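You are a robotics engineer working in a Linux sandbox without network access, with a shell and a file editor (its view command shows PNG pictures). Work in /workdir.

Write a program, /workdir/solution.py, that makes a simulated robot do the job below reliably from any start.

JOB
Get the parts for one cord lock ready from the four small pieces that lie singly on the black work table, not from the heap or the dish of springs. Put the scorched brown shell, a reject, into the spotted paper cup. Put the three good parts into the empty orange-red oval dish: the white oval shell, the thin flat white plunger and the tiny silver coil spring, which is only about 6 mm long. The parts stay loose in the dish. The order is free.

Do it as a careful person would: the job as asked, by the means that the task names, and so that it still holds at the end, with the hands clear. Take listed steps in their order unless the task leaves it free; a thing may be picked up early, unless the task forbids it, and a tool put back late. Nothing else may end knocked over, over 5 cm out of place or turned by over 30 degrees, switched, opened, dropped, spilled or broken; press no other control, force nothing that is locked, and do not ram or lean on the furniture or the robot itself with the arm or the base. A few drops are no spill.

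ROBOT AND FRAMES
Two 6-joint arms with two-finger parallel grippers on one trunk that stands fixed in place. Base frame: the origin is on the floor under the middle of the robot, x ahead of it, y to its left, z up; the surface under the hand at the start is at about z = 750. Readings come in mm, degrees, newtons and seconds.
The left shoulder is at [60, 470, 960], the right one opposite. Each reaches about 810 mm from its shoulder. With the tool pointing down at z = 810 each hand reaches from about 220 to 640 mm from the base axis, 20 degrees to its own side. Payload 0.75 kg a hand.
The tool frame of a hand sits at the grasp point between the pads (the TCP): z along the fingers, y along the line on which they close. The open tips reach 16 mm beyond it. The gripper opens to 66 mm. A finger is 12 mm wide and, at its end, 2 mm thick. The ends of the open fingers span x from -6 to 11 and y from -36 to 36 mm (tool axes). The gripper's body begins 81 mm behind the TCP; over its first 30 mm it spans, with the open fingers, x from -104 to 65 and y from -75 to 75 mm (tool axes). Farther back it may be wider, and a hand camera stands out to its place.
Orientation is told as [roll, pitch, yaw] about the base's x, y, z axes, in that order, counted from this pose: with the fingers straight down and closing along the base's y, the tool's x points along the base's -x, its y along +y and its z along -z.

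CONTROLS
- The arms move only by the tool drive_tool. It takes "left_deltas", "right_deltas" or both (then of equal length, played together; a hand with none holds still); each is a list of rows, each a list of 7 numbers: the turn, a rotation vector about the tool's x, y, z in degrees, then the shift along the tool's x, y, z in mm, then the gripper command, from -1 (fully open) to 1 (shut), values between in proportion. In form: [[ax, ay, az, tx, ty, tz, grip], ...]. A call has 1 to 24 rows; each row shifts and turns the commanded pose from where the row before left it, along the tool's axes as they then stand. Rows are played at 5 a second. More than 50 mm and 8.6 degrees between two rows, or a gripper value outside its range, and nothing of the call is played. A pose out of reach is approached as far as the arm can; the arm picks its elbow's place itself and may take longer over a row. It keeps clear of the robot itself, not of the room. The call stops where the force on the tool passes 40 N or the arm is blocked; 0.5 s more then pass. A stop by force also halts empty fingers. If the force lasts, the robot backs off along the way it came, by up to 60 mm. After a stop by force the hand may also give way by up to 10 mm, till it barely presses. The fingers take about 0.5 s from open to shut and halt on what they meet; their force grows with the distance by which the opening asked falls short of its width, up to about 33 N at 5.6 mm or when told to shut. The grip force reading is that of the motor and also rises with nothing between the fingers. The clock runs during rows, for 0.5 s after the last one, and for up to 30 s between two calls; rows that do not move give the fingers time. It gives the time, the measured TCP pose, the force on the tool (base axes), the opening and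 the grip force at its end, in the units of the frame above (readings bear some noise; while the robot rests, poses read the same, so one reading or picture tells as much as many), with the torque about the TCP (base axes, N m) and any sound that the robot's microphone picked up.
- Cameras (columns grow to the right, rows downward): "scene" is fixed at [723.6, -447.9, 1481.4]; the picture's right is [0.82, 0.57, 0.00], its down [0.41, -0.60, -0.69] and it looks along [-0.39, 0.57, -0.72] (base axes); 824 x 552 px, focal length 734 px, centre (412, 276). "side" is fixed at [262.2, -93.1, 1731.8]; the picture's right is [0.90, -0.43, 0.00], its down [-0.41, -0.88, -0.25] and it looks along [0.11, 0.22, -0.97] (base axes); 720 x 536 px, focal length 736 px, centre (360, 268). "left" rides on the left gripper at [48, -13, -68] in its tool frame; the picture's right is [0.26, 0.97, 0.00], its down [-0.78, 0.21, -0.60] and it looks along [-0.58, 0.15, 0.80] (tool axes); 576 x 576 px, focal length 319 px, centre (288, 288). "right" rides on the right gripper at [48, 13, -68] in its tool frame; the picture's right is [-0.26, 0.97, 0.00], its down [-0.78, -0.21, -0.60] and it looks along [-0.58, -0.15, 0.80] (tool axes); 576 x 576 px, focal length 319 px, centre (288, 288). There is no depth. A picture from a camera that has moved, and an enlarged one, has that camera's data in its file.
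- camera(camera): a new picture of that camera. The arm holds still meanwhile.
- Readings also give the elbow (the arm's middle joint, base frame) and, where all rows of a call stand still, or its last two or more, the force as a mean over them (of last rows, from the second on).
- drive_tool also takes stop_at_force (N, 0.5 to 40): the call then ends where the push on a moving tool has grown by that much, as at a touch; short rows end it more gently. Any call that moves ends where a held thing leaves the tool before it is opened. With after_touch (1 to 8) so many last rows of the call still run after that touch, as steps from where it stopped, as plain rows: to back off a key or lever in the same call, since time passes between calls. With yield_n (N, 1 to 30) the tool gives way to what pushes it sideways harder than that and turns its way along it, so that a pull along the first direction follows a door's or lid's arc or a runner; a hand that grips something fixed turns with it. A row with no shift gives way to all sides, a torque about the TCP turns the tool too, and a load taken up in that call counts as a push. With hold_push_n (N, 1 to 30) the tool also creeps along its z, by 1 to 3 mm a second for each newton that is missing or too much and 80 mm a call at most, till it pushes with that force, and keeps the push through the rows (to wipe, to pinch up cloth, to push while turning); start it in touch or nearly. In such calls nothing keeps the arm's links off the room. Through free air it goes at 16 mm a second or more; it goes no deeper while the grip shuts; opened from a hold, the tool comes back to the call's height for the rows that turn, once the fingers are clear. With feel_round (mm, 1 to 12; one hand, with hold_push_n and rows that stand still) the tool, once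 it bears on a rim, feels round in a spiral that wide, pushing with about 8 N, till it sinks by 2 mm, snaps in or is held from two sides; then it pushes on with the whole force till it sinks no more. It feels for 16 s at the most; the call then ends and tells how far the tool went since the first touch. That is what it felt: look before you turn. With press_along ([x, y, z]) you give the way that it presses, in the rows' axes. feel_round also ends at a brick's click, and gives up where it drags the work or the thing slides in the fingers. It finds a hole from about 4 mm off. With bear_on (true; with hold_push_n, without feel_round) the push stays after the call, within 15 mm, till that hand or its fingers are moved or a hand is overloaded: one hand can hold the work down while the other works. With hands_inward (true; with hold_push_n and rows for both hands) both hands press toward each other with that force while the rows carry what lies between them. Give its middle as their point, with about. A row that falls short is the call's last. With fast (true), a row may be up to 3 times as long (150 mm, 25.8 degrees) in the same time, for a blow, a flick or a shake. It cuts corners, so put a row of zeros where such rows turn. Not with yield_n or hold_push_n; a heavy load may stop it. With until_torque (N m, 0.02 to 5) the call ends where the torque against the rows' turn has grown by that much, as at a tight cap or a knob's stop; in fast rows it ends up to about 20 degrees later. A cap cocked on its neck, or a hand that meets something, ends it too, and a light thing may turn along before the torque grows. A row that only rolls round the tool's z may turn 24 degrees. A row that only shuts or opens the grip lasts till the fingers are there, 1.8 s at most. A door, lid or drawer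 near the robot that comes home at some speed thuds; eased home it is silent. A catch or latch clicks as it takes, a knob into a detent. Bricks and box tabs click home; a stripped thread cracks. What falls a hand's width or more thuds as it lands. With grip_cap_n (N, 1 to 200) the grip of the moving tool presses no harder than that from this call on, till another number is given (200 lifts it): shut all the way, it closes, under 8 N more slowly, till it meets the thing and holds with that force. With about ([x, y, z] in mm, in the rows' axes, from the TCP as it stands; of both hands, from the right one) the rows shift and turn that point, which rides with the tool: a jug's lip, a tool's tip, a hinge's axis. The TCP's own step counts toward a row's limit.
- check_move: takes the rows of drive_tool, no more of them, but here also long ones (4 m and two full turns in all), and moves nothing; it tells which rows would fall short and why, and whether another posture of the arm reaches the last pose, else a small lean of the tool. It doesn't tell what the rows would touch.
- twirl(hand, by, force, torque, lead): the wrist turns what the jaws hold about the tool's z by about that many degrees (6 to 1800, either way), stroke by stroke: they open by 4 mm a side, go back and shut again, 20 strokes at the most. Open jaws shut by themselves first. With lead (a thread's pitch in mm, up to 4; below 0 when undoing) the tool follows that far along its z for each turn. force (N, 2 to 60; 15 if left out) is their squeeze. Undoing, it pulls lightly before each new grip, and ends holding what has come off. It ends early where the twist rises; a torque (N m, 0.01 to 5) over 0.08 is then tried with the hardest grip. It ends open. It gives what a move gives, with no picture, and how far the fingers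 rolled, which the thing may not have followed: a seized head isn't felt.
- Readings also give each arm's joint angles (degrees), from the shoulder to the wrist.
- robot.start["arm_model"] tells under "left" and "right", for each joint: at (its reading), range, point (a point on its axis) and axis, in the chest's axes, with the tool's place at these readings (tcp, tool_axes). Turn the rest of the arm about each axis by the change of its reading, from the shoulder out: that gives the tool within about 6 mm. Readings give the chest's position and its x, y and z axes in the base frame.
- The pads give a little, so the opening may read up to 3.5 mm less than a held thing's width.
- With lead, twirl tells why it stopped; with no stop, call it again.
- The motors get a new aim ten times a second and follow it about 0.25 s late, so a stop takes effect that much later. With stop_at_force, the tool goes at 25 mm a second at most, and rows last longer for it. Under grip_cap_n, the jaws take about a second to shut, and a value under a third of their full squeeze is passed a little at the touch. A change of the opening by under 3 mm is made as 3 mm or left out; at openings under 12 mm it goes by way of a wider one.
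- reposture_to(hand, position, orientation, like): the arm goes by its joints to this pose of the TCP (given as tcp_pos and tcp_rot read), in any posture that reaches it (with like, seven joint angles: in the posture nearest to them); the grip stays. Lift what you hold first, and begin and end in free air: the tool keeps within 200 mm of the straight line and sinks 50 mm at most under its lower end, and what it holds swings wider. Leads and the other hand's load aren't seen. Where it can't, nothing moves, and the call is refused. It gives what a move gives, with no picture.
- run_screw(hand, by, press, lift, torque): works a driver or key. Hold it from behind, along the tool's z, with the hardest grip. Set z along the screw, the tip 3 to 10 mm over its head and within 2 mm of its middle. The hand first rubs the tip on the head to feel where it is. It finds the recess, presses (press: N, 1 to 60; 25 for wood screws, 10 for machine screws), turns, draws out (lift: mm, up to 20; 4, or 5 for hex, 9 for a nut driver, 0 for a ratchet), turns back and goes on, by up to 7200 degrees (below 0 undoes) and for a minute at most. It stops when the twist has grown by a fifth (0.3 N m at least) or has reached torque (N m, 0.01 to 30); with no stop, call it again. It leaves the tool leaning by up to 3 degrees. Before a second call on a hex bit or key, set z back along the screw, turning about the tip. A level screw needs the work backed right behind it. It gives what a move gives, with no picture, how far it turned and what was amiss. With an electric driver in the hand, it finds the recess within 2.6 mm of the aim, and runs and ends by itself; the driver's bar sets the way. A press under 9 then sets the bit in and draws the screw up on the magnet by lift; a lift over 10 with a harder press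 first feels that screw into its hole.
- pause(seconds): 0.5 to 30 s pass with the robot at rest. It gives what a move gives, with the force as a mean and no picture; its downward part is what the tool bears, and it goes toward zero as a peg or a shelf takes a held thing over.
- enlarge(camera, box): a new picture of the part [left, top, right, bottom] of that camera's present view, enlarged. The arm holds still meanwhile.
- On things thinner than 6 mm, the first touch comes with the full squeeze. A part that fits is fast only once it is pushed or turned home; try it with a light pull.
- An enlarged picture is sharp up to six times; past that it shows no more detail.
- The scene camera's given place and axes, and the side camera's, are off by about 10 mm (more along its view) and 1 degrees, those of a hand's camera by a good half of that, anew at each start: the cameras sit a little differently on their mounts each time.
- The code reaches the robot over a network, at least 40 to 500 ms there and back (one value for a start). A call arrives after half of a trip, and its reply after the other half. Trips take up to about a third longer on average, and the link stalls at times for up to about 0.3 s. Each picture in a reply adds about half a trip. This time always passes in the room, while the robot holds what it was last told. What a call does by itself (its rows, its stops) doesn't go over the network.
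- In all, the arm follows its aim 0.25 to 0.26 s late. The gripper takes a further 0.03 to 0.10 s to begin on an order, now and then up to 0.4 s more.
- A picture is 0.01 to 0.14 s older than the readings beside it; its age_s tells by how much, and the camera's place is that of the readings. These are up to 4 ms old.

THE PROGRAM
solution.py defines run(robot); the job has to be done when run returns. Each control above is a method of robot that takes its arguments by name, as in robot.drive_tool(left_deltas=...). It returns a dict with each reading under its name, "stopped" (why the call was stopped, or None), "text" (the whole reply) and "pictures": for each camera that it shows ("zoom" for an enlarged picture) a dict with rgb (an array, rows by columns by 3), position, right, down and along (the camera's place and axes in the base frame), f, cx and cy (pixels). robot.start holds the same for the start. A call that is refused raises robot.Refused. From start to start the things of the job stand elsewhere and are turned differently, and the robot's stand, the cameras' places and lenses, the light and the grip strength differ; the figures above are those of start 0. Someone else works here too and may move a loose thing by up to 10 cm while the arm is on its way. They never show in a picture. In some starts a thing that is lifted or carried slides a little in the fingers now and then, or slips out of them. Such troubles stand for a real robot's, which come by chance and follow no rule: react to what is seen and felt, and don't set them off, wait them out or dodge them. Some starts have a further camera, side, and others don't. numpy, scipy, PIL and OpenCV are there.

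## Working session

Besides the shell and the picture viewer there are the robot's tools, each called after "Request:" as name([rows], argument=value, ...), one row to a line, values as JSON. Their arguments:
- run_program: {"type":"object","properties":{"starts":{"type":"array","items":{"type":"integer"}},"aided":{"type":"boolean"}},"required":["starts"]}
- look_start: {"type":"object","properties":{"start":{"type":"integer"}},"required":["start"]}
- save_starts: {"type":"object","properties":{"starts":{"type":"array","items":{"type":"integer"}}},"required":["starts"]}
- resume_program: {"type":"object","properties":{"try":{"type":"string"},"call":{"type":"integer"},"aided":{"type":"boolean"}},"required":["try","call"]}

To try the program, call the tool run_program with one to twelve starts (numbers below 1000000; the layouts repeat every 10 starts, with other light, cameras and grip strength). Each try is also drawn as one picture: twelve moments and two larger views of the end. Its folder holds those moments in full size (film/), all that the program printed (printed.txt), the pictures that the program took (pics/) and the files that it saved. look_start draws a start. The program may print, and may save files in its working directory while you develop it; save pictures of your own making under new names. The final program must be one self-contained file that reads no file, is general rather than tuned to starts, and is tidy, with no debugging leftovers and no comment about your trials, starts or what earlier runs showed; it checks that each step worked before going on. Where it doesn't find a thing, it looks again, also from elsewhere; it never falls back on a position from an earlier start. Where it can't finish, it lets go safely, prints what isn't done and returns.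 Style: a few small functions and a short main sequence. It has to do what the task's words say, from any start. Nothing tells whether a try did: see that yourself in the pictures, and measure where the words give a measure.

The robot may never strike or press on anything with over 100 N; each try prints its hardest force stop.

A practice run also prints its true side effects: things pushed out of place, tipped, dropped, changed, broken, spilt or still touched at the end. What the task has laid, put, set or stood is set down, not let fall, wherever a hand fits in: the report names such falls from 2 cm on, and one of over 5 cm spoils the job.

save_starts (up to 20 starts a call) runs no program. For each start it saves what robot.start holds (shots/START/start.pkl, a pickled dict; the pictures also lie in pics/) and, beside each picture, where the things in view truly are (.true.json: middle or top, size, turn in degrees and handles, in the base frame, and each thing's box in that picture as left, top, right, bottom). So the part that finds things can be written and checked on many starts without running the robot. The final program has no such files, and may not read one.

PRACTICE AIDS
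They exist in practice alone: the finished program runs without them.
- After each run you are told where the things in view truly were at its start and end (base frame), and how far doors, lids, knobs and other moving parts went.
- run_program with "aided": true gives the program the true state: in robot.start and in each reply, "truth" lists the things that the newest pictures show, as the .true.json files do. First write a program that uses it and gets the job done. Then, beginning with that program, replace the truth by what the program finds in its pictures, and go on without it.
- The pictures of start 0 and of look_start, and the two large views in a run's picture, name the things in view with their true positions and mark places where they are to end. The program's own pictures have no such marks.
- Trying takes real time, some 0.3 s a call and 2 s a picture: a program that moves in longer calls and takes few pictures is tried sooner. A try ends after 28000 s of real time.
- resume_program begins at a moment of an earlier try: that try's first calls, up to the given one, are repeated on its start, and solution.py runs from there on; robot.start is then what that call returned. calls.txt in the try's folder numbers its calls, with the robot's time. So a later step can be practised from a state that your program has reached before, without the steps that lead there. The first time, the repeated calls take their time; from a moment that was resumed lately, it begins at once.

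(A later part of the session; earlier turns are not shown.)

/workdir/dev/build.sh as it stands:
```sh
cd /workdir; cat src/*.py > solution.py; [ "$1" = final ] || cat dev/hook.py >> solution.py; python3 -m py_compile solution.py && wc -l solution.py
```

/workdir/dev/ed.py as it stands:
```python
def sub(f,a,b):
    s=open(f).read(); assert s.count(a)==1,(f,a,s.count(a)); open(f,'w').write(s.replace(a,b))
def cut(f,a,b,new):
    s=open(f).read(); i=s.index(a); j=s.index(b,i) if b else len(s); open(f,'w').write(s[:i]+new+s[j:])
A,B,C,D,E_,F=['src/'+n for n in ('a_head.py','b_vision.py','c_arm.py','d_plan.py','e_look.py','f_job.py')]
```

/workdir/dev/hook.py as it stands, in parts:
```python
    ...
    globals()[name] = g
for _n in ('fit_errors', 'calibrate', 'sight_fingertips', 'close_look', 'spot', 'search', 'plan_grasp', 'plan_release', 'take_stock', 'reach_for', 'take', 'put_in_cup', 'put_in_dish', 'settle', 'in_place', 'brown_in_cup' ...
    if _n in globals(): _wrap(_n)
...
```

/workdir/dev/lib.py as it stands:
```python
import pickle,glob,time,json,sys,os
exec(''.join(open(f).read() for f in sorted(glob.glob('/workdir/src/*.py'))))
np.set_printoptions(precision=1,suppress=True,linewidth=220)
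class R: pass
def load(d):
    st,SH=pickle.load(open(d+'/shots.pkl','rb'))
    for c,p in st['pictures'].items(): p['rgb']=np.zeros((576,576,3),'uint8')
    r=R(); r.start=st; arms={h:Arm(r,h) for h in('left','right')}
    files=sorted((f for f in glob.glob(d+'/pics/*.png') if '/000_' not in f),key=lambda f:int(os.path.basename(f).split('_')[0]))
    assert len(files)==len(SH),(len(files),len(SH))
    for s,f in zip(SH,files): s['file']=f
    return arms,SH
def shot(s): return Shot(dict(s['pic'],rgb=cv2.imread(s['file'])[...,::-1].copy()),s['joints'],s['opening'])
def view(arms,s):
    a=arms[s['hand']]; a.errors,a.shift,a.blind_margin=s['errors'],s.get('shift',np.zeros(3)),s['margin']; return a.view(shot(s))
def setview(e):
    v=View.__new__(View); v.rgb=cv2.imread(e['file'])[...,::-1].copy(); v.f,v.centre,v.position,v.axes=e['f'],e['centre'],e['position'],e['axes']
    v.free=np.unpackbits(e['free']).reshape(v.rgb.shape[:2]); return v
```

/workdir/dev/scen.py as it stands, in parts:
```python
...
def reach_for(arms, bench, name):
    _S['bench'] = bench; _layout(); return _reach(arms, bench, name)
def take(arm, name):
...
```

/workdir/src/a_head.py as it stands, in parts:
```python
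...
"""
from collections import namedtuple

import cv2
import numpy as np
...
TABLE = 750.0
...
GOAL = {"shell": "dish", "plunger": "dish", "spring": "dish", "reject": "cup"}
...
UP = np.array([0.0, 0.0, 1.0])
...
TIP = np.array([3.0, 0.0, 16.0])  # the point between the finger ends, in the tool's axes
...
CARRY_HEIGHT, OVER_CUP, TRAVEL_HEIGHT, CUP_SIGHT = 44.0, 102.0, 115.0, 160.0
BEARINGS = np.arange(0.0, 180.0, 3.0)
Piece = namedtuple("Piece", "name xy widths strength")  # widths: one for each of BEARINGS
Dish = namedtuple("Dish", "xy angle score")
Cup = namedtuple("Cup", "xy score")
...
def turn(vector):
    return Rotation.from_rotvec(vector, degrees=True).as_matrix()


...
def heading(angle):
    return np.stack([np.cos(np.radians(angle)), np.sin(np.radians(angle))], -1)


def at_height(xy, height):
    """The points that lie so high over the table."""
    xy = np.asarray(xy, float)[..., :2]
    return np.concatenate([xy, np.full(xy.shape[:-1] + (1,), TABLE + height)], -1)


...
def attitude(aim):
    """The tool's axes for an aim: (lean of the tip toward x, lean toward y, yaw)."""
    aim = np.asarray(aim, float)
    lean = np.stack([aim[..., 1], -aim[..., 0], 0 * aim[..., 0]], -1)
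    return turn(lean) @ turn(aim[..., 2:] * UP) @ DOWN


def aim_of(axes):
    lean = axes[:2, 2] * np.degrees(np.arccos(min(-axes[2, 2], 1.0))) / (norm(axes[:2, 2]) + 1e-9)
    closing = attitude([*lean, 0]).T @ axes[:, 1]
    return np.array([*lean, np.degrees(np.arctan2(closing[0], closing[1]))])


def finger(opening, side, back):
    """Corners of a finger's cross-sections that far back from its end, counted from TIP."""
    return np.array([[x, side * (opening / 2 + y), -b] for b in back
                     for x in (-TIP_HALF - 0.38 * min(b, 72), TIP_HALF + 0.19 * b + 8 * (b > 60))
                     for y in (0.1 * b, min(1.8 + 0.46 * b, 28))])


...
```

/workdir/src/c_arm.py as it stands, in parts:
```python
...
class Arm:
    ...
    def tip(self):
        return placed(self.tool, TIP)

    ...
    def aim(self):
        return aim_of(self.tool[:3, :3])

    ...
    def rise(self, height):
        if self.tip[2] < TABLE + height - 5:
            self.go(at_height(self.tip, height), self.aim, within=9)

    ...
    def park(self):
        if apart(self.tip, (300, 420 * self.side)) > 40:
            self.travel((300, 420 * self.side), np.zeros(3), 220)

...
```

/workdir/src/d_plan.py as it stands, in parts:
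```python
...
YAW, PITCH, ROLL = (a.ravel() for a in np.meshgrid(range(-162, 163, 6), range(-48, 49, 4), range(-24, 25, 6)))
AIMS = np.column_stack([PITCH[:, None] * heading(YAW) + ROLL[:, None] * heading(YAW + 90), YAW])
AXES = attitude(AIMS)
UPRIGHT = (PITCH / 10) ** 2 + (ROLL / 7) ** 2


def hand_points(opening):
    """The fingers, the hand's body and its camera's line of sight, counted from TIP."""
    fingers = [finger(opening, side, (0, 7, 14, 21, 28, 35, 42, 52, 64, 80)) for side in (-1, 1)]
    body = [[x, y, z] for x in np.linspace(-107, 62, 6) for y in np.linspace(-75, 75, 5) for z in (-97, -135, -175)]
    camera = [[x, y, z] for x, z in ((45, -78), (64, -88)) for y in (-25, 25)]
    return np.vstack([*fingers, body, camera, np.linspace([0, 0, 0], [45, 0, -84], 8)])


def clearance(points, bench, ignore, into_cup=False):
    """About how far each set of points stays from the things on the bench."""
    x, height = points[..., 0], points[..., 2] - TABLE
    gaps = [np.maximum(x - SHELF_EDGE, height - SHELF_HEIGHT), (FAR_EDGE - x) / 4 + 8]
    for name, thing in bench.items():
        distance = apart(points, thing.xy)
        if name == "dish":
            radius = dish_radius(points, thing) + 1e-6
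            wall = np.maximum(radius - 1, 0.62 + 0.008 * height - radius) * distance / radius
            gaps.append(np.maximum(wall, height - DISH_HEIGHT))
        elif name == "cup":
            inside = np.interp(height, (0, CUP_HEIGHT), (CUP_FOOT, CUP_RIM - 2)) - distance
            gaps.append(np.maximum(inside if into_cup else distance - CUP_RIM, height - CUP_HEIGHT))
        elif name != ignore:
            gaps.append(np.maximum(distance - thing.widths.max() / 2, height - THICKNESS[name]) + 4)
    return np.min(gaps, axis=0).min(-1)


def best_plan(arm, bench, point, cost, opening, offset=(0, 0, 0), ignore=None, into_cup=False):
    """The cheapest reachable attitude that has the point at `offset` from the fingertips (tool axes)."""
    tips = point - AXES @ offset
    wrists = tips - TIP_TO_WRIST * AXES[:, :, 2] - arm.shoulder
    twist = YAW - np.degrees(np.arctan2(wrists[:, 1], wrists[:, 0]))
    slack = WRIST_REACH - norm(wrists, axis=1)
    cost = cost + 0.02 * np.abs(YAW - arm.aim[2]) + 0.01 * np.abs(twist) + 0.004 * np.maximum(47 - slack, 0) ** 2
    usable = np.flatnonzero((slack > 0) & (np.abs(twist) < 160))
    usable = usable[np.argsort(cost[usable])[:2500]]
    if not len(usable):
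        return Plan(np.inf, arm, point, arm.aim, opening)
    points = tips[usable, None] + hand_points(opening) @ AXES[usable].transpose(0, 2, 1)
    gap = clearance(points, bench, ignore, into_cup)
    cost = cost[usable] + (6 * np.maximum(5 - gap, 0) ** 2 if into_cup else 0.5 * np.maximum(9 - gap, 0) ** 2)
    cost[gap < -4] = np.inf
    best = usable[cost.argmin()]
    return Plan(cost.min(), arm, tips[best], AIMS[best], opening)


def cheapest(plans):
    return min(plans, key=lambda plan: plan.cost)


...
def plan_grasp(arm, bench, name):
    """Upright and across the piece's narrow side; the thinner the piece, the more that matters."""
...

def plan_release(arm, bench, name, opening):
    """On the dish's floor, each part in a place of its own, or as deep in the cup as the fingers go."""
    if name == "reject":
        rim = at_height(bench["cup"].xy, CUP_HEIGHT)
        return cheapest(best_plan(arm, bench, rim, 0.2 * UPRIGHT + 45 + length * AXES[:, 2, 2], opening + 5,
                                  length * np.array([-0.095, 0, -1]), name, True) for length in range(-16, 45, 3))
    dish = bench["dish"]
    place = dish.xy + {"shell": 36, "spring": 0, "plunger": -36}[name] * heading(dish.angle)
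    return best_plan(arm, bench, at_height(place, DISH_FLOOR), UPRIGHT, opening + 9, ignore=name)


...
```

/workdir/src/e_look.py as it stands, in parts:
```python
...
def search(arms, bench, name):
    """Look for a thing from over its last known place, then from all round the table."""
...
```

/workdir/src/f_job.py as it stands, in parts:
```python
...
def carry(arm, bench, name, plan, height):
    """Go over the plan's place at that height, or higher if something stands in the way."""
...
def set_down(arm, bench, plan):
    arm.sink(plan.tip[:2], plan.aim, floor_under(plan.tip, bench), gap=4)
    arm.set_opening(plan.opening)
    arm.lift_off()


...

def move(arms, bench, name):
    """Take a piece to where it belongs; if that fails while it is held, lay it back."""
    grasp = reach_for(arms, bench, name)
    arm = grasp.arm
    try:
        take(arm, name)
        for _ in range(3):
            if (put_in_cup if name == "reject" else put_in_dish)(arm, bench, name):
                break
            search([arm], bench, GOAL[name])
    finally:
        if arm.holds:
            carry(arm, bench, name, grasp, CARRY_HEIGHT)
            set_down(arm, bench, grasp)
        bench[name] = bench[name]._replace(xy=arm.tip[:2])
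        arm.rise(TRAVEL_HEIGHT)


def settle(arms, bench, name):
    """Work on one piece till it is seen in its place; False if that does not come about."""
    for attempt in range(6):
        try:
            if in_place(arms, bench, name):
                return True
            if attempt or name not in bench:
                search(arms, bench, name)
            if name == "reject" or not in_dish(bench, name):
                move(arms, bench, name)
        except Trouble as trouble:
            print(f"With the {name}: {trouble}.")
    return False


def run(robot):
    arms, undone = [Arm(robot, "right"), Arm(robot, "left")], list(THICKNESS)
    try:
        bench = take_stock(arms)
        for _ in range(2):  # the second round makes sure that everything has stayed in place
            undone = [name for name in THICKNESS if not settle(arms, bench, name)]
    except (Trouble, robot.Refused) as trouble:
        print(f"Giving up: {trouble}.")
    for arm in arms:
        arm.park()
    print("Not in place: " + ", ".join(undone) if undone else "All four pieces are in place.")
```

```bash
cd /workdir && for r in runs/009* runs/01*; do echo -n "$r "; awk '/reach_for.*reject.*plan/{f=1; printf "%s | ", $0} f&&/open . 0.0/{print $0; exit}' $r/log.txt | sed 's/cpu[0-9.]*//; s/reach_for reject ->//' | cut -c1-170; echo; done | grep -v '^$'
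```

```text
runs/009_start1 
runs/009_start3 212 224s  plan left c8.2 tip[510.1  71.5 750. ] aim[ 6. -8. 90.] o32.6  | 213 225s     open l 0.0 -> 15.3 32.6 h3.7
runs/009_start4 232 322s  plan left c7.8 tip[547.1 124.1 750. ] aim[ 6. -8. 90.] o32.5  | 233 323s     open l 0.0 -> 15.4 32.9 h3.3
runs/009_start5 217 228s  plan left c1.6 tip[502.5 126.1 750. ] aim[-0. -4. 90.] o32.5  | 218 230s     open l 0.0 -> 15.5 33.4 h2.3
runs/009_start7 231 248s  plan left c19.9 tip[553.7  26.1 750. ] aim[ 20.8 -18.7 -42. ] o36.5  | 232 249s     open l 0.0 -> 19.6 20.8 h2.0
runs/009_start8 213 271s  plan left c4.9 tip[505.5  60.7 750. ] aim[  0. -16. -90.] o32.6  | 214 272s     open l 0.0 -> 0.0 24.9 h18.5
runs/010_start10 
runs/010_start11 227 251s  plan left c3.7 tip[500.1  70.3 750. ] aim[  0. -16. -90.] o32.9  | 228 252s     open l 0.0 -> 15.5 31.2 h3.7
runs/010_start13 226 272s  plan left c8.1 tip[507.9  70.2 750. ] aim[ 6. -8. 90.] o32.7  | 227 273s     open l 0.0 -> 15.5 32.9 h2.9
runs/010_start16 223 294s  plan left c9.4 tip[507.4  65.8 750. ] aim[ 6.8 -7.3 96. ] o32.7  | 224 296s     open l 0.0 -> 15.7 33.3 h4.5
runs/010_start18 228 289s  plan left c5.0 tip[504.3  59.9 750. ] aim[  0. -16. -90.] o32.6  | 229 290s     open l 0.0 -> 15.8 23.3 h1.0
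runs/010_start19 231 311s  plan left c19.5 tip[545.9  21.5 750. ] aim[ 22.7 -16.5 -36. ] o36.7  | 232 313s     open l 0.0 -> 19.1 32.8 h0.9
runs/011_start10 623 610s  plan left c18.6 tip[544.6  23.6 750. ] aim[ 17.8 -16.1 -42. ] o37.1  | 624 611s     open l 0.0 -> 19.7 33.2 h2.8
runs/011_start12 236 254s  plan left c15.2 tip[500.4 127.4 750. ] aim[  -8.4  -10.5 -102. ] o32.3  | 237 256s     open l 0.0 -> 15.7 32.7 h0.7
runs/011_start14 219 234s  plan left c8.1 tip[549.2 122.9 750. ] aim[ 6. -8. 90.] o32.6  | 220 235s     open l 0.0 -> 15.6 30.8 h3.5
runs/011_start15 219 234s  plan left c1.5 tip[501.5 128.2 750. ] aim[-0. -4. 90.] o32.7  | 220 236s     open l 0.0 -> 15.6 22.3 h2.3
runs/011_start17 230 254s  plan left c20.0 tip[555.1  27.9 750. ] aim[ 22.7 -16.5 -36. ] o36.8  | 231 256s     open l 0.0 -> 19.5 22.1 h1.3
runs/011_start20 235 264s  plan left c18.4 tip[545.6  25.8 750. ] aim[ 17.8 -16.1 -42. ] o36.8  | 236 265s     open l 0.0 -> 19.4 32.7 h1.3
runs/011_start21 229 233s  plan left c3.2 tip[498.1  68.7 750. ] aim[  1.3 -11.9 -84. ] o33.1  | 230 234s     open l 0.0 -> 15.8 22.9 h4.9
runs/011_start22 230 261s  plan left c17.5 tip[496.2 130.5 750. ] aim[ -5.4   5.9 -48. ] o36.9  | 231 262s     open l 0.0 -> 19.2 33.0 h0.8
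runs/011_start23 224 229s  plan left c8.0 tip[506.9  71.  750. ] aim[ 6. -8. 90.] o32.7  | 225 230s     open l 0.0 -> 15.6 23.3 h2.6
runs/011_start24 223 248s  plan left c7.5 tip[545.1 124.4 750. ] aim[ 6. -8. 90.] o32.6  | 224 249s     open l 0.0 -> 15.8 23.9 h2.4
runs/011_start26 229 229s  plan left c9.5 tip[507.   64.7 750. ] aim[ 6.8 -7.3 96. ] o32.8  | 230 230s     open l 0.0 -> 15.8 32.6 h3.7
runs/011_start29 233 301s  plan left c20.1 tip[545.4  23.6 750. ] aim[ 22.7 -16.5 -36. ] o36.4  | 234 303s     open l 0.0 -> 19.4 30.2 h1.1
runs/012_start10 228 243s  plan left c18.7 tip[545.1  24.4 750. ] aim[ 17.8 -16.1 -42. ] o36.9  | 229 244s     open l 0.0 -> 19.4 32.8 h2.5
runs/012_start29 230 298s  plan left c19.0 tip[545.6  24.2 750. ] aim[ 22.7 -16.5 -36. ] o36.7  | 231 300s     open l 0.0 -> 19.4 29.6 h1.5
runs/012_start31 268 322s  plan left c3.6 tip[498.4  68.6 750. ] aim[  0. -12. -90.] o32.8  | 269 323s     open l 0.0 -> 15.6 25.3 h4.3
runs/012_start32 465 514s  plan left c19.4 tip[496.4 127.4 750. ] aim[ -5.4   5.9 -48. ] o37.0  | 466 516s     open l 0.0 -> 19.1 23.2 h5.0
runs/012_start36 222 236s  plan left c9.1 tip[507.1  64.2 750. ] aim[ 6.8 -7.3 96. ] o32.8  | 223 237s     open l 0.0 -> 15.8 33.3 h3.1
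runs/012_start37 354 367s  plan left c32.4 tip[556.1  26.  750. ] aim[32.  0.  0.] o37.0  | 355 368s     open l 0.0 -> 21.9 33.0 h4.0
runs/013_start40 226 240s  plan left c19.2 tip[546.1  24.9 750. ] aim[ 20.8 -18.7 -42. ] o36.5  | 227 242s     open l 0.0 -> 19.8 9.8 h2.5
runs/013_start41 
runs/013_start42 228 254s  plan left c19.0 tip[496.  130.1 750. ] aim[ -7.3   3.3 -24. ] o36.9  | 229 256s     open l 0.0 -> 19.8 9.6 h0.7
runs/013_start43 
runs/013_start44 
runs/013_start45 224 322s  plan left c1.6 tip[501.3 125.3 750. ] aim[-0. -4. 90.] o32.6  | 225 325s     open l 0.0 -> 16.1 9.7 h4.4
runs/013_start47 227 292s  plan left c19.7 tip[553.8  27.9 750. ] aim[ 20.8 -18.7 -42. ] o35.9  | 228 294s     open l 0.0 -> 19.9 8.8 h0.6
runs/013_start48 
runs/013_start49 233 256s  plan left c19.3 tip[546.5  22.9 750. ] aim[ 22.7 -16.5 -36. ] o36.6  | 234 259s     open l 0.0 -> 19.9 8.8 h2.2
runs/013_start50 
runs/013_start57 227 306s  plan left c20.2 tip[554.6  28.1 750. ] aim[ 22.7 -16.5 -36. ] o36.5  | 228 308s     open l 0.0 -> 20.0 9.6 h1.8
runs/013_start59 
```

```bash
cd /workdir && cat > dev/t22.py <<'E'
import glob,re
for d in sorted(glob.glob('runs/009*')+glob.glob('runs/01*')):
    out=[];cur=None;name=''
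    for l in open(d+'/log.txt'):
        m=re.search(r'reach_for (\w+) -> plan',l)
        if m: name=m[1]
        m=re.search(r'open . ([\d.]+) -> ([\d.]+)',l)
        if m:
            if cur: out.append(cur); cur=None
            if float(m[1])==0: cur=[name,float(m[2])]
        m=re.search(r' w([\d.]+)$',l.strip())
        if m and cur and 'step' in l: cur.append(float(m[1]))
    print(d[5:],' | '.join(f"{c[0][:3]} {c[1]} {min(c[2:],default=0)}-{max(c[2:],default=0)}"+(' <<<' if c[2:] and max(c[2:])-min(c[2:])>0.35 else '') for c in out))
E
python3 dev/t22.py
```

```text
009_start1 she 15.8 15.8-15.8 | plu 14.5 14.5-14.5 | spr 2.1 2.1-2.1
009_start3 she 15.5 15.5-15.5 | plu 14.3 14.3-14.5 | spr 1.9 1.9-1.9 | rej 15.3 15.3-15.3
009_start4 she 15.6 15.6-15.6 | plu 14.2 14.2-14.2 | spr 1.9 1.9-1.9 | rej 15.4 15.4-15.4
009_start5 she 15.5 15.5-15.5 | plu 14.4 14.4-14.4 | spr 1.9 1.9-1.9 | rej 15.5 15.5-15.5
009_start7 she 15.5 15.5-15.5 | plu 14.4 14.4-14.4 | spr 2.2 2.2-2.2 | rej 19.6 19.6-19.6
009_start8 she 15.6 15.4-15.6 | plu 14.0 14.0-14.0 | spr 1.8 1.8-1.8 | rej 0.0 0.0-0.0 | rej 19.4 19.4-19.4
010_start10 
010_start11 she 15.5 15.5-15.5 | plu 14.1 14.1-14.1 | spr 1.9 1.9-1.9 | rej 15.5 15.5-15.5
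010_start13 she 15.5 15.5-15.5 | plu 14.3 14.3-14.3 | spr 1.9 1.9-1.9 | rej 15.5 15.3-15.5
010_start16 she 15.4 15.4-15.4 | plu 14.5 14.5-14.5 | spr 1.7 1.7-1.7 | rej 15.7 15.4-15.7
010_start18 she 15.7 15.7-15.7 | plu 14.3 14.2-14.3 | spr 2.2 2.2-2.2 | rej 15.8 15.8-15.8
010_start19 she 15.6 15.6-15.6 | plu 14.0 14.0-14.0 | spr 2.0 2.0-2.0 | rej 19.1 19.5-19.5 | rej 19.5 19.5-19.5
011_start10 she 15.4 15.4-15.4 | she 15.4 15.4-15.4 | she 15.4 15.4-15.4 | she 15.4 15.4-15.4 | she 15.4 15.1-15.4 | she 15.4 15.4-15.4 | plu 14.2 14.2-14.2 | spr 2.0 2.0-2.0 | rej 19.7 15.4-19.7 <<< | she 15.4 15.4-15.4
011_start12 she 15.5 15.5-15.5 | plu 14.0 14.0-14.0 | spr 2.0 2.0-2.0 | rej 15.7 15.7-15.7
011_start14 she 15.6 15.6-15.6 | plu 14.3 14.3-14.3 | spr 2.0 2.0-2.0 | rej 15.6 15.6-15.6
011_start15 she 15.6 15.6-15.6 | plu 14.5 14.5-14.5 | spr 2.0 2.0-2.0 | rej 15.6 15.6-15.6
011_start17 she 15.8 15.8-15.8 | plu 14.2 14.2-14.2 | spr 2.0 2.0-2.0 | rej 19.5 19.5-19.5
011_start20 she 15.5 15.5-15.5 | plu 14.0 14.0-14.0 | spr 1.8 1.8-1.8 | rej 19.4 19.1-19.4
011_start21 she 15.5 15.5-15.8 | plu 14.4 14.4-14.4 | spr 2.2 2.2-2.2 | rej 15.8 15.8-15.8
011_start22 she 15.6 15.6-15.6 | plu 14.4 14.4-14.4 | spr 1.9 1.9-1.9 | rej 19.2 19.0-19.2
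011_start23 she 15.6 15.6-15.6 | plu 14.4 14.4-14.4 | spr 1.9 1.9-1.9 | rej 15.6 15.6-15.6
011_start24 she 15.7 15.7-15.7 | plu 14.5 14.5-14.5 | spr 2.0 2.0-2.0 | rej 15.8 15.7-15.8
011_start26 she 15.5 15.5-15.5 | plu 14.4 14.4-14.4 | spr 1.8 1.8-1.8 | rej 15.8 15.8-15.8
011_start29 she 15.7 15.7-15.7 | plu 14.2 14.2-14.2 | spr 2.0 2.0-2.0 | rej 19.4 19.4-19.4 | rej 16.0 15.8-16.0 | rej 14.9 14.8-14.9 | rej 15.8 15.7-15.8 | rej 15.8 15.8-15.8 | rej 15.7 15.7-15.7 | rej 15.7 15.7-15.7 | rej 15.8 15.8-15.8 | rej 15.7 15.7-15.7 | rej 15.7 15.7-15.7 | rej 15.8 15.7-15.8 | rej 15.7 15.7-15.7
012_start10 she 15.4 15.4-15.4 | plu 14.2 14.2-14.2 | spr 2.0 2.0-2.0 | rej 19.4 19.4-19.4
012_start29 she 15.7 15.7-15.7 | plu 14.4 14.4-14.4 | spr 2.0 2.0-2.0 | rej 19.4 19.4-19.4
012_start31 she 15.6 15.6-15.6 | plu 14.3 14.3-14.6 | spr 2.1 2.1-2.1 | spr 2.1 2.1-2.1 | rej 15.6 15.6-15.6 | rej 15.6 15.6-15.6
012_start32 she 15.8 15.8-15.8 | plu 14.8 14.8-14.8 | plu 15.8 15.8-15.8 | spr 2.2 2.2-2.2 | rej 19.1 18.7-19.1 <<<
012_start36 she 15.5 15.5-15.5 | plu 14.1 14.1-14.3 | spr 2.0 2.0-2.0 | rej 15.8 15.7-15.7 | rej 15.5 15.5-15.5
012_start37 she 15.5 15.5-15.5 | plu 14.4 14.4-14.4 | plu 0.0 0.0-0.0 | plu 0.0 0.0-0.0 | plu 15.4 15.4-15.5 | spr 1.9 1.9-1.9 | rej 21.9 21.8-21.9
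013_start40 she 16.2 16.2-16.2 | plu 15.0 15.0-15.0 | spr 2.5 2.5-2.5 | rej 19.8 19.8-19.8
013_start41 
013_start42 she 16.1 16.1-16.1 | plu 14.8 14.8-14.8 | spr 2.3 2.3-2.3 | rej 19.8 19.8-19.8
013_start43 
013_start44 she 16.1 16.1-16.3 | plu 14.8 14.8-14.8 | spr 2.5 2.5-2.5
013_start45 she 16.4 16.1-16.4 | plu 14.9 14.9-14.9 | spr 2.5 2.5-2.5 | rej 16.1 16.1-16.1
013_start47 she 16.2 16.2-16.2 | plu 14.7 14.7-14.8 | spr 2.3 2.3-2.3 | rej 19.9 19.9-19.9
013_start48 she 16.2 16.2-16.2 | plu 14.9 14.9-14.9
013_start49 she 16.2 16.2-16.2 | plu 14.7 14.7-14.8 | spr 2.3 2.3-2.3 | rej 19.9 19.9-19.9
013_start50 
013_start57 she 16.3 16.3-16.5 | plu 15.0 15.0-15.0 | spr 2.4 2.4-2.4 | rej 20.0 20.0-20.0
013_start59 
```

```bash
cd /workdir && ls runs/013_start49 runs/013_start49/film | head -40; sed -n 236,246p runs/013_start49/calls.txt | cut -c1-400; cat runs/013_start49/printed.txt | tail -5 | cut -c1-300
```

```text
runs/013_start49:
calls.txt
film
film.png
log.txt
pics
printed.txt
shots.pkl
solution.py

runs/013_start49/film:
00_0s.png
01_26s.png
02_44s.png
03_73s.png
04_90s.png
05_112s.png
06_137s.png
07_170s.png
08_201s.png
09_252s.png
10_300s.png
11_362s.png
236 260.1 s drive_tool
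237 260.9 s drive_tool
238 261.7 s drive_tool
239 262.4 s drive_tool
240 263.2 s drive_tool
241 264.2 s drive_tool
242 265.9 s drive_tool
243 268.1 s drive_tool
244 269.9 s drive_tool
245 275.3 s drive_tool
246 276.5 s drive_tool
    previous = arr[previous_indexes]
               ~~~^^^^^^^^^^^^^^^^^^
IndexError: index 0 is out of bounds for axis 0 with size 0
```

```bash
cd /workdir && cat dev/t14.py; python3 - <<'E'
import json,glob
for f in sorted(glob.glob('shots/[0-9]/pics/*scene*.true.json'))[:1]:
    print(open(f).read()[:1800])
E
ls shots/0 shots/0/pics
```

```text
exec(open('dev/lib.py').read())
arms,SH=load('runs/011_start29'); A=list(arms.values())
bench={'dish':Dish(np.array([400.,-67]),90,1)}
print('cup release cost; rows y, cols x 600..720')
for y in (-40,0,40,80,120,200,280,360):
    r=[]
    for x in range(600,721,20):
        bench['cup']=Cup(np.array([x,y],float),1); p=cheapest(plan_release(a,bench,'reject',16) for a in A); r.append(f'{p.cost:5.0f}/{norm(p.aim[:2]):2.0f}/{p.tip[2]-750:2.0f}')
    print(y,*r)
del bench['cup']
print('reject grasp; x 520..660')
for y in (-40,0,40,80,120,200):
    r=[]
    for x in range(520,661,20):
        bench['reject']=Piece('reject',np.array([x,y],float),16.5+6*np.sin(np.radians(BEARINGS))**2,1); p=cheapest(plan_grasp(a,bench,'reject') for a in A); r.append(f'{p.cost:5.0f}/{norm(p.aim[:2]):2.0f}')
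    print(y,*r)
{"time_s": 0.0, "things": [{"name": "scorched reject shell", "centre": [550.0, 30.0, 754.0], "size": [23.0, 7.0, 17.0], "yaw": 90.0, "tilt": 90, "foot_top_z": [750.0, 757.0], "box": [488, 392, 505, 410]}, {"name": "spotted paper cup", "centre": [600.0, 116.0, 788.0], "size": [72.0, 70.0, 75.0], "yaw": -15.0, "tilt": 0, "foot_top_z": [750.0, 825.0], "box": [544, 312, 607, 391]}, {"name": "cord lock shell", "centre": [370.0, 120.0, 754.0], "size": [24.0, 7.0, 17.0], "yaw": 180.0, "tilt": 90, "foot_top_z": [750.0, 757.0], "box": [404, 286, 421, 299]}, {"name": "orange dish", "centre": [426.0, -56.0, 763.0], "size": [234.0, 138.0, 27.0], "yaw": -89.0, "tilt": 0, "foot_top_z": [750.0, 777.0], "box": [291, 323, 442, 473]}, {"name": "cord lock plunger", "centre": [290.0, -110.0, 752.0], "size": [16.0, 3.0, 16.0], "yaw": 0.0, "tilt": 90, "foot_top_z": [750.0, 753.0], "box": [245, 372, 262, 387]}, {"name": "bench scale tare button", "centre": [534.0, -185.0, 769.0], "handles": [[534.0, -185.0, 771.0]], "moves": "slides", "axis": [0.0, 0.0, -1.0], "now": -0.0, "shut_open": [0.0, 2.0], "box": [373, 522, 391, 539]}, {"name": "bench scale", "centre": [620.0, -130.0, 759.0], "size": [170.0, 220.0, 18.0], "yaw": -90.0, "tilt": 0, "foot_top_z": [750.0, 768.0], "box": [353, 429, 609, 552]}, {"name": "parts scoop", "centre": [598.0, -262.0, 771.0], "size": [219.0, 75.0, 41.0], "yaw": 180.0, "tilt": 0, "foot_top_z": [750.0, 791.0], "handles": [[533.0, -263.0, 775.0]]}]}
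shots/0:
pics
start.pkl

shots/0/pics:
000_left.json
000_left.png
000_left.true.json
000_right.json
000_right.png
000_right.true.json
000_scene.json
000_scene.png
000_scene.true.json
000_side.json
000_side.png
000_side.true.json
```

```bash
cd /workdir && python3 - <<'E'
exec(open('dev/ed.py').read())
sub(D,'''def plan_release(''','''def plan_turn(bench, name, grasp):
    """Lay a piece that is held askew so that the same grasp would take it across its narrow side."""
    twist = (grasp.aim[2] - BEARINGS[bench[name].widths.argmin()]) % 180 - 90
    cost = norm(AIMS - aim_of(turn(twist * UP) @ attitude(grasp.aim)), axis=1)
    return cheapest(best_plan(grasp.arm, bench, grasp.tip + way * np.append(heading(bearing), 0), cost + way / 10,
                              grasp.opening, ignore=name) for way in (20, 45) for bearing in range(0, 360, 45))


def plan_release(''')
E
cat > dev/t23.py <<'E'
exec(open('dev/lib.py').read())
arms,SH=load('runs/011_start29'); A=list(arms.values())
for L in range(10):
    T={}
    for f in glob.glob(f'shots/{L}/pics/*.true.json'):
        for t in json.load(open(f))['things']: T[t['name']]=t
    c=lambda n:np.array(T[n]['centre'][:2])-[5,6]
    bench={'dish':Dish(c('orange dish'),T['orange dish']['yaw'],1),'cup':Cup(c('spotted paper cup'),1)}
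    y=T['scorched reject shell']['yaw']
    W=lambda y:2*np.sqrt(11.8**2*np.cos(np.radians(BEARINGS-y))**2+8.45**2*np.sin(np.radians(BEARINGS-y))**2)
    bench['reject']=Piece('reject',c('scorched reject shell'),W(y),1)
    p=cheapest(plan_grasp(a,bench,'reject') for a in A); w=lambda p:bench['reject'].widths[int(p.aim[2]+90)%180//3]
    print(L,bench['reject'].xy,bench['cup'].xy,bench['dish'].xy,'grasp',p.arm.hand,f'{p.cost:.1f}',p.aim,f'w{w(p):.1f}')
    if w(p)>18.5:
        t0=time.time(); q=plan_turn(bench,'reject',p); print('    turn',f'{q.cost:.1f}',q.tip,q.aim,f'{time.time()-t0:.1f}s')
        sh=np.linspace(0,1,12)[:,None]
        for h in (8,20,44):
            sw=at_height(p.tip+sh*(q.tip-p.tip),h)[:,None]+hand_points(20)@attitude(p.aim+sh*(q.aim-p.aim)).transpose(0,2,1)
            print('    ',h,clearance(sw,bench,'reject'))
        bench['reject']=Piece('reject',q.tip[:2],W(y+q.aim[2]-p.aim[2]),1)
        p=cheapest(plan_grasp(a,bench,'reject') for a in A); print('    again',f'{p.cost:.1f}',p.aim,f'w{w(p):.1f}')
E
python3 dev/t23.py
```

```text
0 [545.  24.] [595. 110.] [421. -62.] grasp left 17.9 [ 18.7 -20.8 -48. ] w20.2
    turn 3.6 [530.9  38.1 750. ] [27.8 -2.9 -6. ] 0.9s
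     8 [ 8.6 15.9 21.8 21.1 20.9 20.9 20.9 20.7 20.6 20.3 20.  19.7]
     20 [17.4 18.  23.4 24.  23.8 24.2 24.7 24.6 24.5 24.3 24.  23.8]
     44 [23.5 24.9 25.4 26.  26.7 26.8 26.8 27.8 29.2 31.1 33.5 36.2]
    again 6.6 [ 14.9 -13.4 -42. ] w17.0
1 [495.  74.] [431. 226.] [333. -80.] grasp left 4.2 [  2.5 -11.7 -78. ] w17.2
2 [495. 124.] [424. 143.] [322. -48.] grasp left 15.9 [  -7.5   -6.6 -102. ] w17.2
3 [495.  74.] [574. 190.] [375. -26.] grasp left 4.6 [  1.7  -7.8 -78. ] w17.2
4 [545. 124.] [607. 266.] [425.  24.] grasp left 5.4 [  2.5 -11.7 -78. ] w17.2
5 [495. 124.] [539. 244.] [359.  30.] grasp left 2.4 [  0.4  -4.  -84. ] w17.0
6 [495.  74.] [519. 173.] [375. -26.] grasp left 6.8 [  0.8  -3.9 -78. ] w17.2
7 [545.  24.] [586. 118.] [425. -76.] grasp left 19.1 [ 20.8 -18.7 -42. ] w20.9
    turn 5.4 [513.2  55.8 750. ] [27.8  2.9  6. ] 0.9s
     8 [ 8.1 18.  21.9 21.1 21.2 21.3 21.2 21.  20.8 20.2 19.7 19. ]
     20 [17.4 18.1 25.6 24.5 24.4 25.1 25.  24.9 24.7 24.4 24.1 23.8]
     44 [25.1 25.9 26.9 26.8 26.7 26.9 28.3 30.6 33.8 37.1 36.9 36.6]
    again 3.8 [ 11.9 -10.7 -42. ] w16.9
8 [495.  74.] [532. 205.] [338. -11.] grasp left 4.2 [  1.3 -11.9 -84. ] w17.0
9 [545.  24.] [612.  36.] [425. -76.] grasp left 18.7 [ 20.8 -18.7 -42. ] w20.9
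    turn 5.4 [513.2  55.8 750. ] [27.8  2.9  6. ] 0.9s
     8 [11.4 17.  22.2 21.1 21.2 21.3 21.2 21.  20.8 20.2 19.7 19. ]
     20 [11.4 17.  22.7 27.6 25.8 25.1 25.  24.9 24.7 24.4 24.1 23.8]
     44 [13.  17.3 22.7 28.1 29.5 31.1 32.9 34.8 37.  37.1 36.9 36.6]
    again 3.8 [ 11.9 -10.7 -42. ] w16.9
```

```bash
cd /workdir && python3 - <<'E'
exec(open('dev/ed.py').read())
cut(D,'def hand_points','def clearance','''def hand_points(opening):
    """The fingers, the hand's body and its camera's line of sight, counted from TIP."""
    fingers = [finger(opening, side, (0, 7, 14, 21, 28, 35, 42, 52, 64, 80)) for side in (-1, 1)]
    return np.vstack([*fingers, BODY, np.linspace([0, 0, 0], [45, 0, -84], 8)])


''')
sub(D,'''UPRIGHT = (PITCH / 10) ** 2 + (ROLL / 7) ** 2
''','''UPRIGHT = (PITCH / 10) ** 2 + (ROLL / 7) ** 2
BODY = np.array([[x, y, z] for x in np.linspace(-107, 62, 6) for y in np.linspace(-75, 75, 5) for z in (-97, -135, -175)]
                + [[x, y, z] for x, z in ((45, -78), (64, -88)) for y in (-25, 25)])
BODY_OVER_TIP = (AXES[:, 2] @ BODY.T).min(1)
''')
sub(D,'''(np.abs(twist) < 160))''','''(np.abs(twist) < 160) & (tips[:, 2] + BODY_OVER_TIP > TABLE + 10))''')
cut(F,'def move(','def settle','''def move(arms, bench, name, choosy):
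    """Take a piece to where it belongs. Lay it back if that fails, or turned if it sits askew in the fingers."""
    rest = reach_for(arms, bench, name)
    arm = rest.arm
    try:
        take(arm, name)
        if choosy and arm.opening > bench[name].widths.min() + 1:
            turned = plan_turn(bench, name, rest)
            if turned.cost < 20:
                rest = turned
                return
        for _ in range(3):
            if (put_in_cup if name == "reject" else put_in_dish)(arm, bench, name):
                break
            search([arm], bench, GOAL[name])
    finally:
        if arm.holds:
            carry(arm, bench, name, rest, CARRY_HEIGHT)
            set_down(arm, bench, rest)
        bench[name] = bench[name]._replace(xy=arm.tip[:2])
        arm.rise(TRAVEL_HEIGHT)


''')
sub(F,"for attempt in range(6):","for attempt in range(7):")
sub(F,"move(arms, bench, name)\n","move(arms, bench, name, choosy=attempt < 3)\n")
sub(F,'''    except (Trouble, robot.Refused) as trouble:
        print(f"Giving up: {trouble}.")
    for arm in arms:
        arm.park()
''','''    except (Trouble, robot.Refused) as trouble:
        print(f"Giving up: {trouble}.")
    for arm in arms:
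        with suppress(Trouble, robot.Refused):
            arm.park()
''')
sub(A,"from collections import namedtuple\n","from collections import namedtuple\nfrom contextlib import suppress\n")
sub('dev/hook.py',"'plan_release',","'plan_release', 'plan_turn',")
E
sh dev/build.sh; python3 dev/t23.py | grep -v '^     '; python3 dev/t14.py; cat dev/sum.py
```

```text
960 solution.py
0 [545.  24.] [595. 110.] [421. -62.] grasp left 17.9 [ 18.7 -20.8 -48. ] w20.2
    turn 3.6 [530.9  38.1 750. ] [27.8 -2.9 -6. ] 0.7s
    again 6.6 [ 14.9 -13.4 -42. ] w17.0
1 [495.  74.] [431. 226.] [333. -80.] grasp left 4.2 [  2.5 -11.7 -78. ] w17.2
2 [495. 124.] [424. 143.] [322. -48.] grasp left 15.9 [  -7.5   -6.6 -102. ] w17.2
3 [495.  74.] [574. 190.] [375. -26.] grasp left 4.6 [  1.7  -7.8 -78. ] w17.2
4 [545. 124.] [607. 266.] [425.  24.] grasp left 5.4 [  2.5 -11.7 -78. ] w17.2
5 [495. 124.] [539. 244.] [359.  30.] grasp left 2.4 [  0.4  -4.  -84. ] w17.0
6 [495.  74.] [519. 173.] [375. -26.] grasp left 6.8 [  0.8  -3.9 -78. ] w17.2
7 [545.  24.] [586. 118.] [425. -76.] grasp left 19.1 [ 20.8 -18.7 -42. ] w20.9
    turn 5.4 [513.2  55.8 750. ] [27.8  2.9  6. ] 0.7s
    again 3.8 [ 11.9 -10.7 -42. ] w16.9
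8 [495.  74.] [532. 205.] [338. -11.] grasp left 4.2 [  1.3 -11.9 -84. ] w17.0
9 [545.  24.] [612.  36.] [425. -76.] grasp left 18.7 [ 20.8 -18.7 -42. ] w20.9
    turn 5.4 [513.2  55.8 750. ] [27.8  2.9  6. ] 0.7s
    again 3.8 [ 11.9 -10.7 -42. ] w16.9
cup release cost; rows y, cols x 600..720
-40    38/32/57    44/40/66    48/44/69    52/48/71    61/49/78    71/51/86   inf/ 1/75
0    47/40/66    50/48/71    55/48/71    66/49/82   519/54/86   inf/ 1/75   inf/ 1/75
40    38/32/57    44/40/66    48/44/69    52/48/71    61/49/78    71/51/86   inf/ 1/75
80    33/32/57    36/32/57    42/40/66    46/44/69    52/48/71    62/49/80    91/51/86
120    27/24/53    31/24/53    35/32/57    42/40/66    47/44/69    54/48/71    65/51/86
200    22/12/49    25/16/49    28/24/53    32/32/57    41/40/66    47/48/71    61/49/87
280    17/ 4/46    20/12/49    25/20/53    31/32/57    40/40/66    46/44/71    61/48/87
360    16/ 4/46    20/12/49    25/ 7/49    31/32/57    40/40/66    46/44/71    61/48/87
reject grasp; x 520..660
-40     9/20    11/24    13/28    16/32    20/36    25/40    32/44    39/48
0    12/28    15/28    18/32    22/36    27/40    34/48    40/48   inf/ 1
40     8/20    11/24    13/28    17/32    20/36    25/40    32/44    40/48
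80     6/16     7/20    10/20    12/24    15/28    20/36    28/40    34/44
120     4/ 8     5/12     7/16     9/20    12/24    17/28    23/36    30/40
200     2/ 0     2/ 0     3/ 8     5/12     7/16    11/20    19/25    24/32
import sys,glob,re
for d in sorted(glob.glob('/workdir/runs/'+sys.argv[1]+'_*')):
    try: L=open(d+'/log.txt').read().split('\n')
    except Exception: continue
    g=lambda p:[m.group(1) for l in L for m in [re.search(p,l)] if m]
    print('==',d.split('/')[-1],'fit',g(r'sight_fingertips .* s(\S+) '),'touch',g(r'open . 0.0 -> (\S+ \S+ h\S+)'),'cup',g(r'find_cup 12 -> .* s(\S+)'),'low',g(r'find_cup 0 -> .* s(\S+)'),g(r'find_cup 40 -> .* s(\S+)'))
    held=None
    for l in L:
        m=re.search(r'reach_for (\w+) -> ',l)
        if m: held=m.group(1)
        if re.search(r'in_place',l) and held and ('in_place '+held) in l: held=None
        m=re.search(r'TRUTH (\w+)',l)
        if (m and m.group(1)!=held) or re.search(r'TROUBLE|STOPPED|unmoved.*False|search \w+ ->|Traceback|Error|close_look.*None|spot \w+ (spring|shell|plunger|reject) -> None',l): print('   ',l[:150])
```

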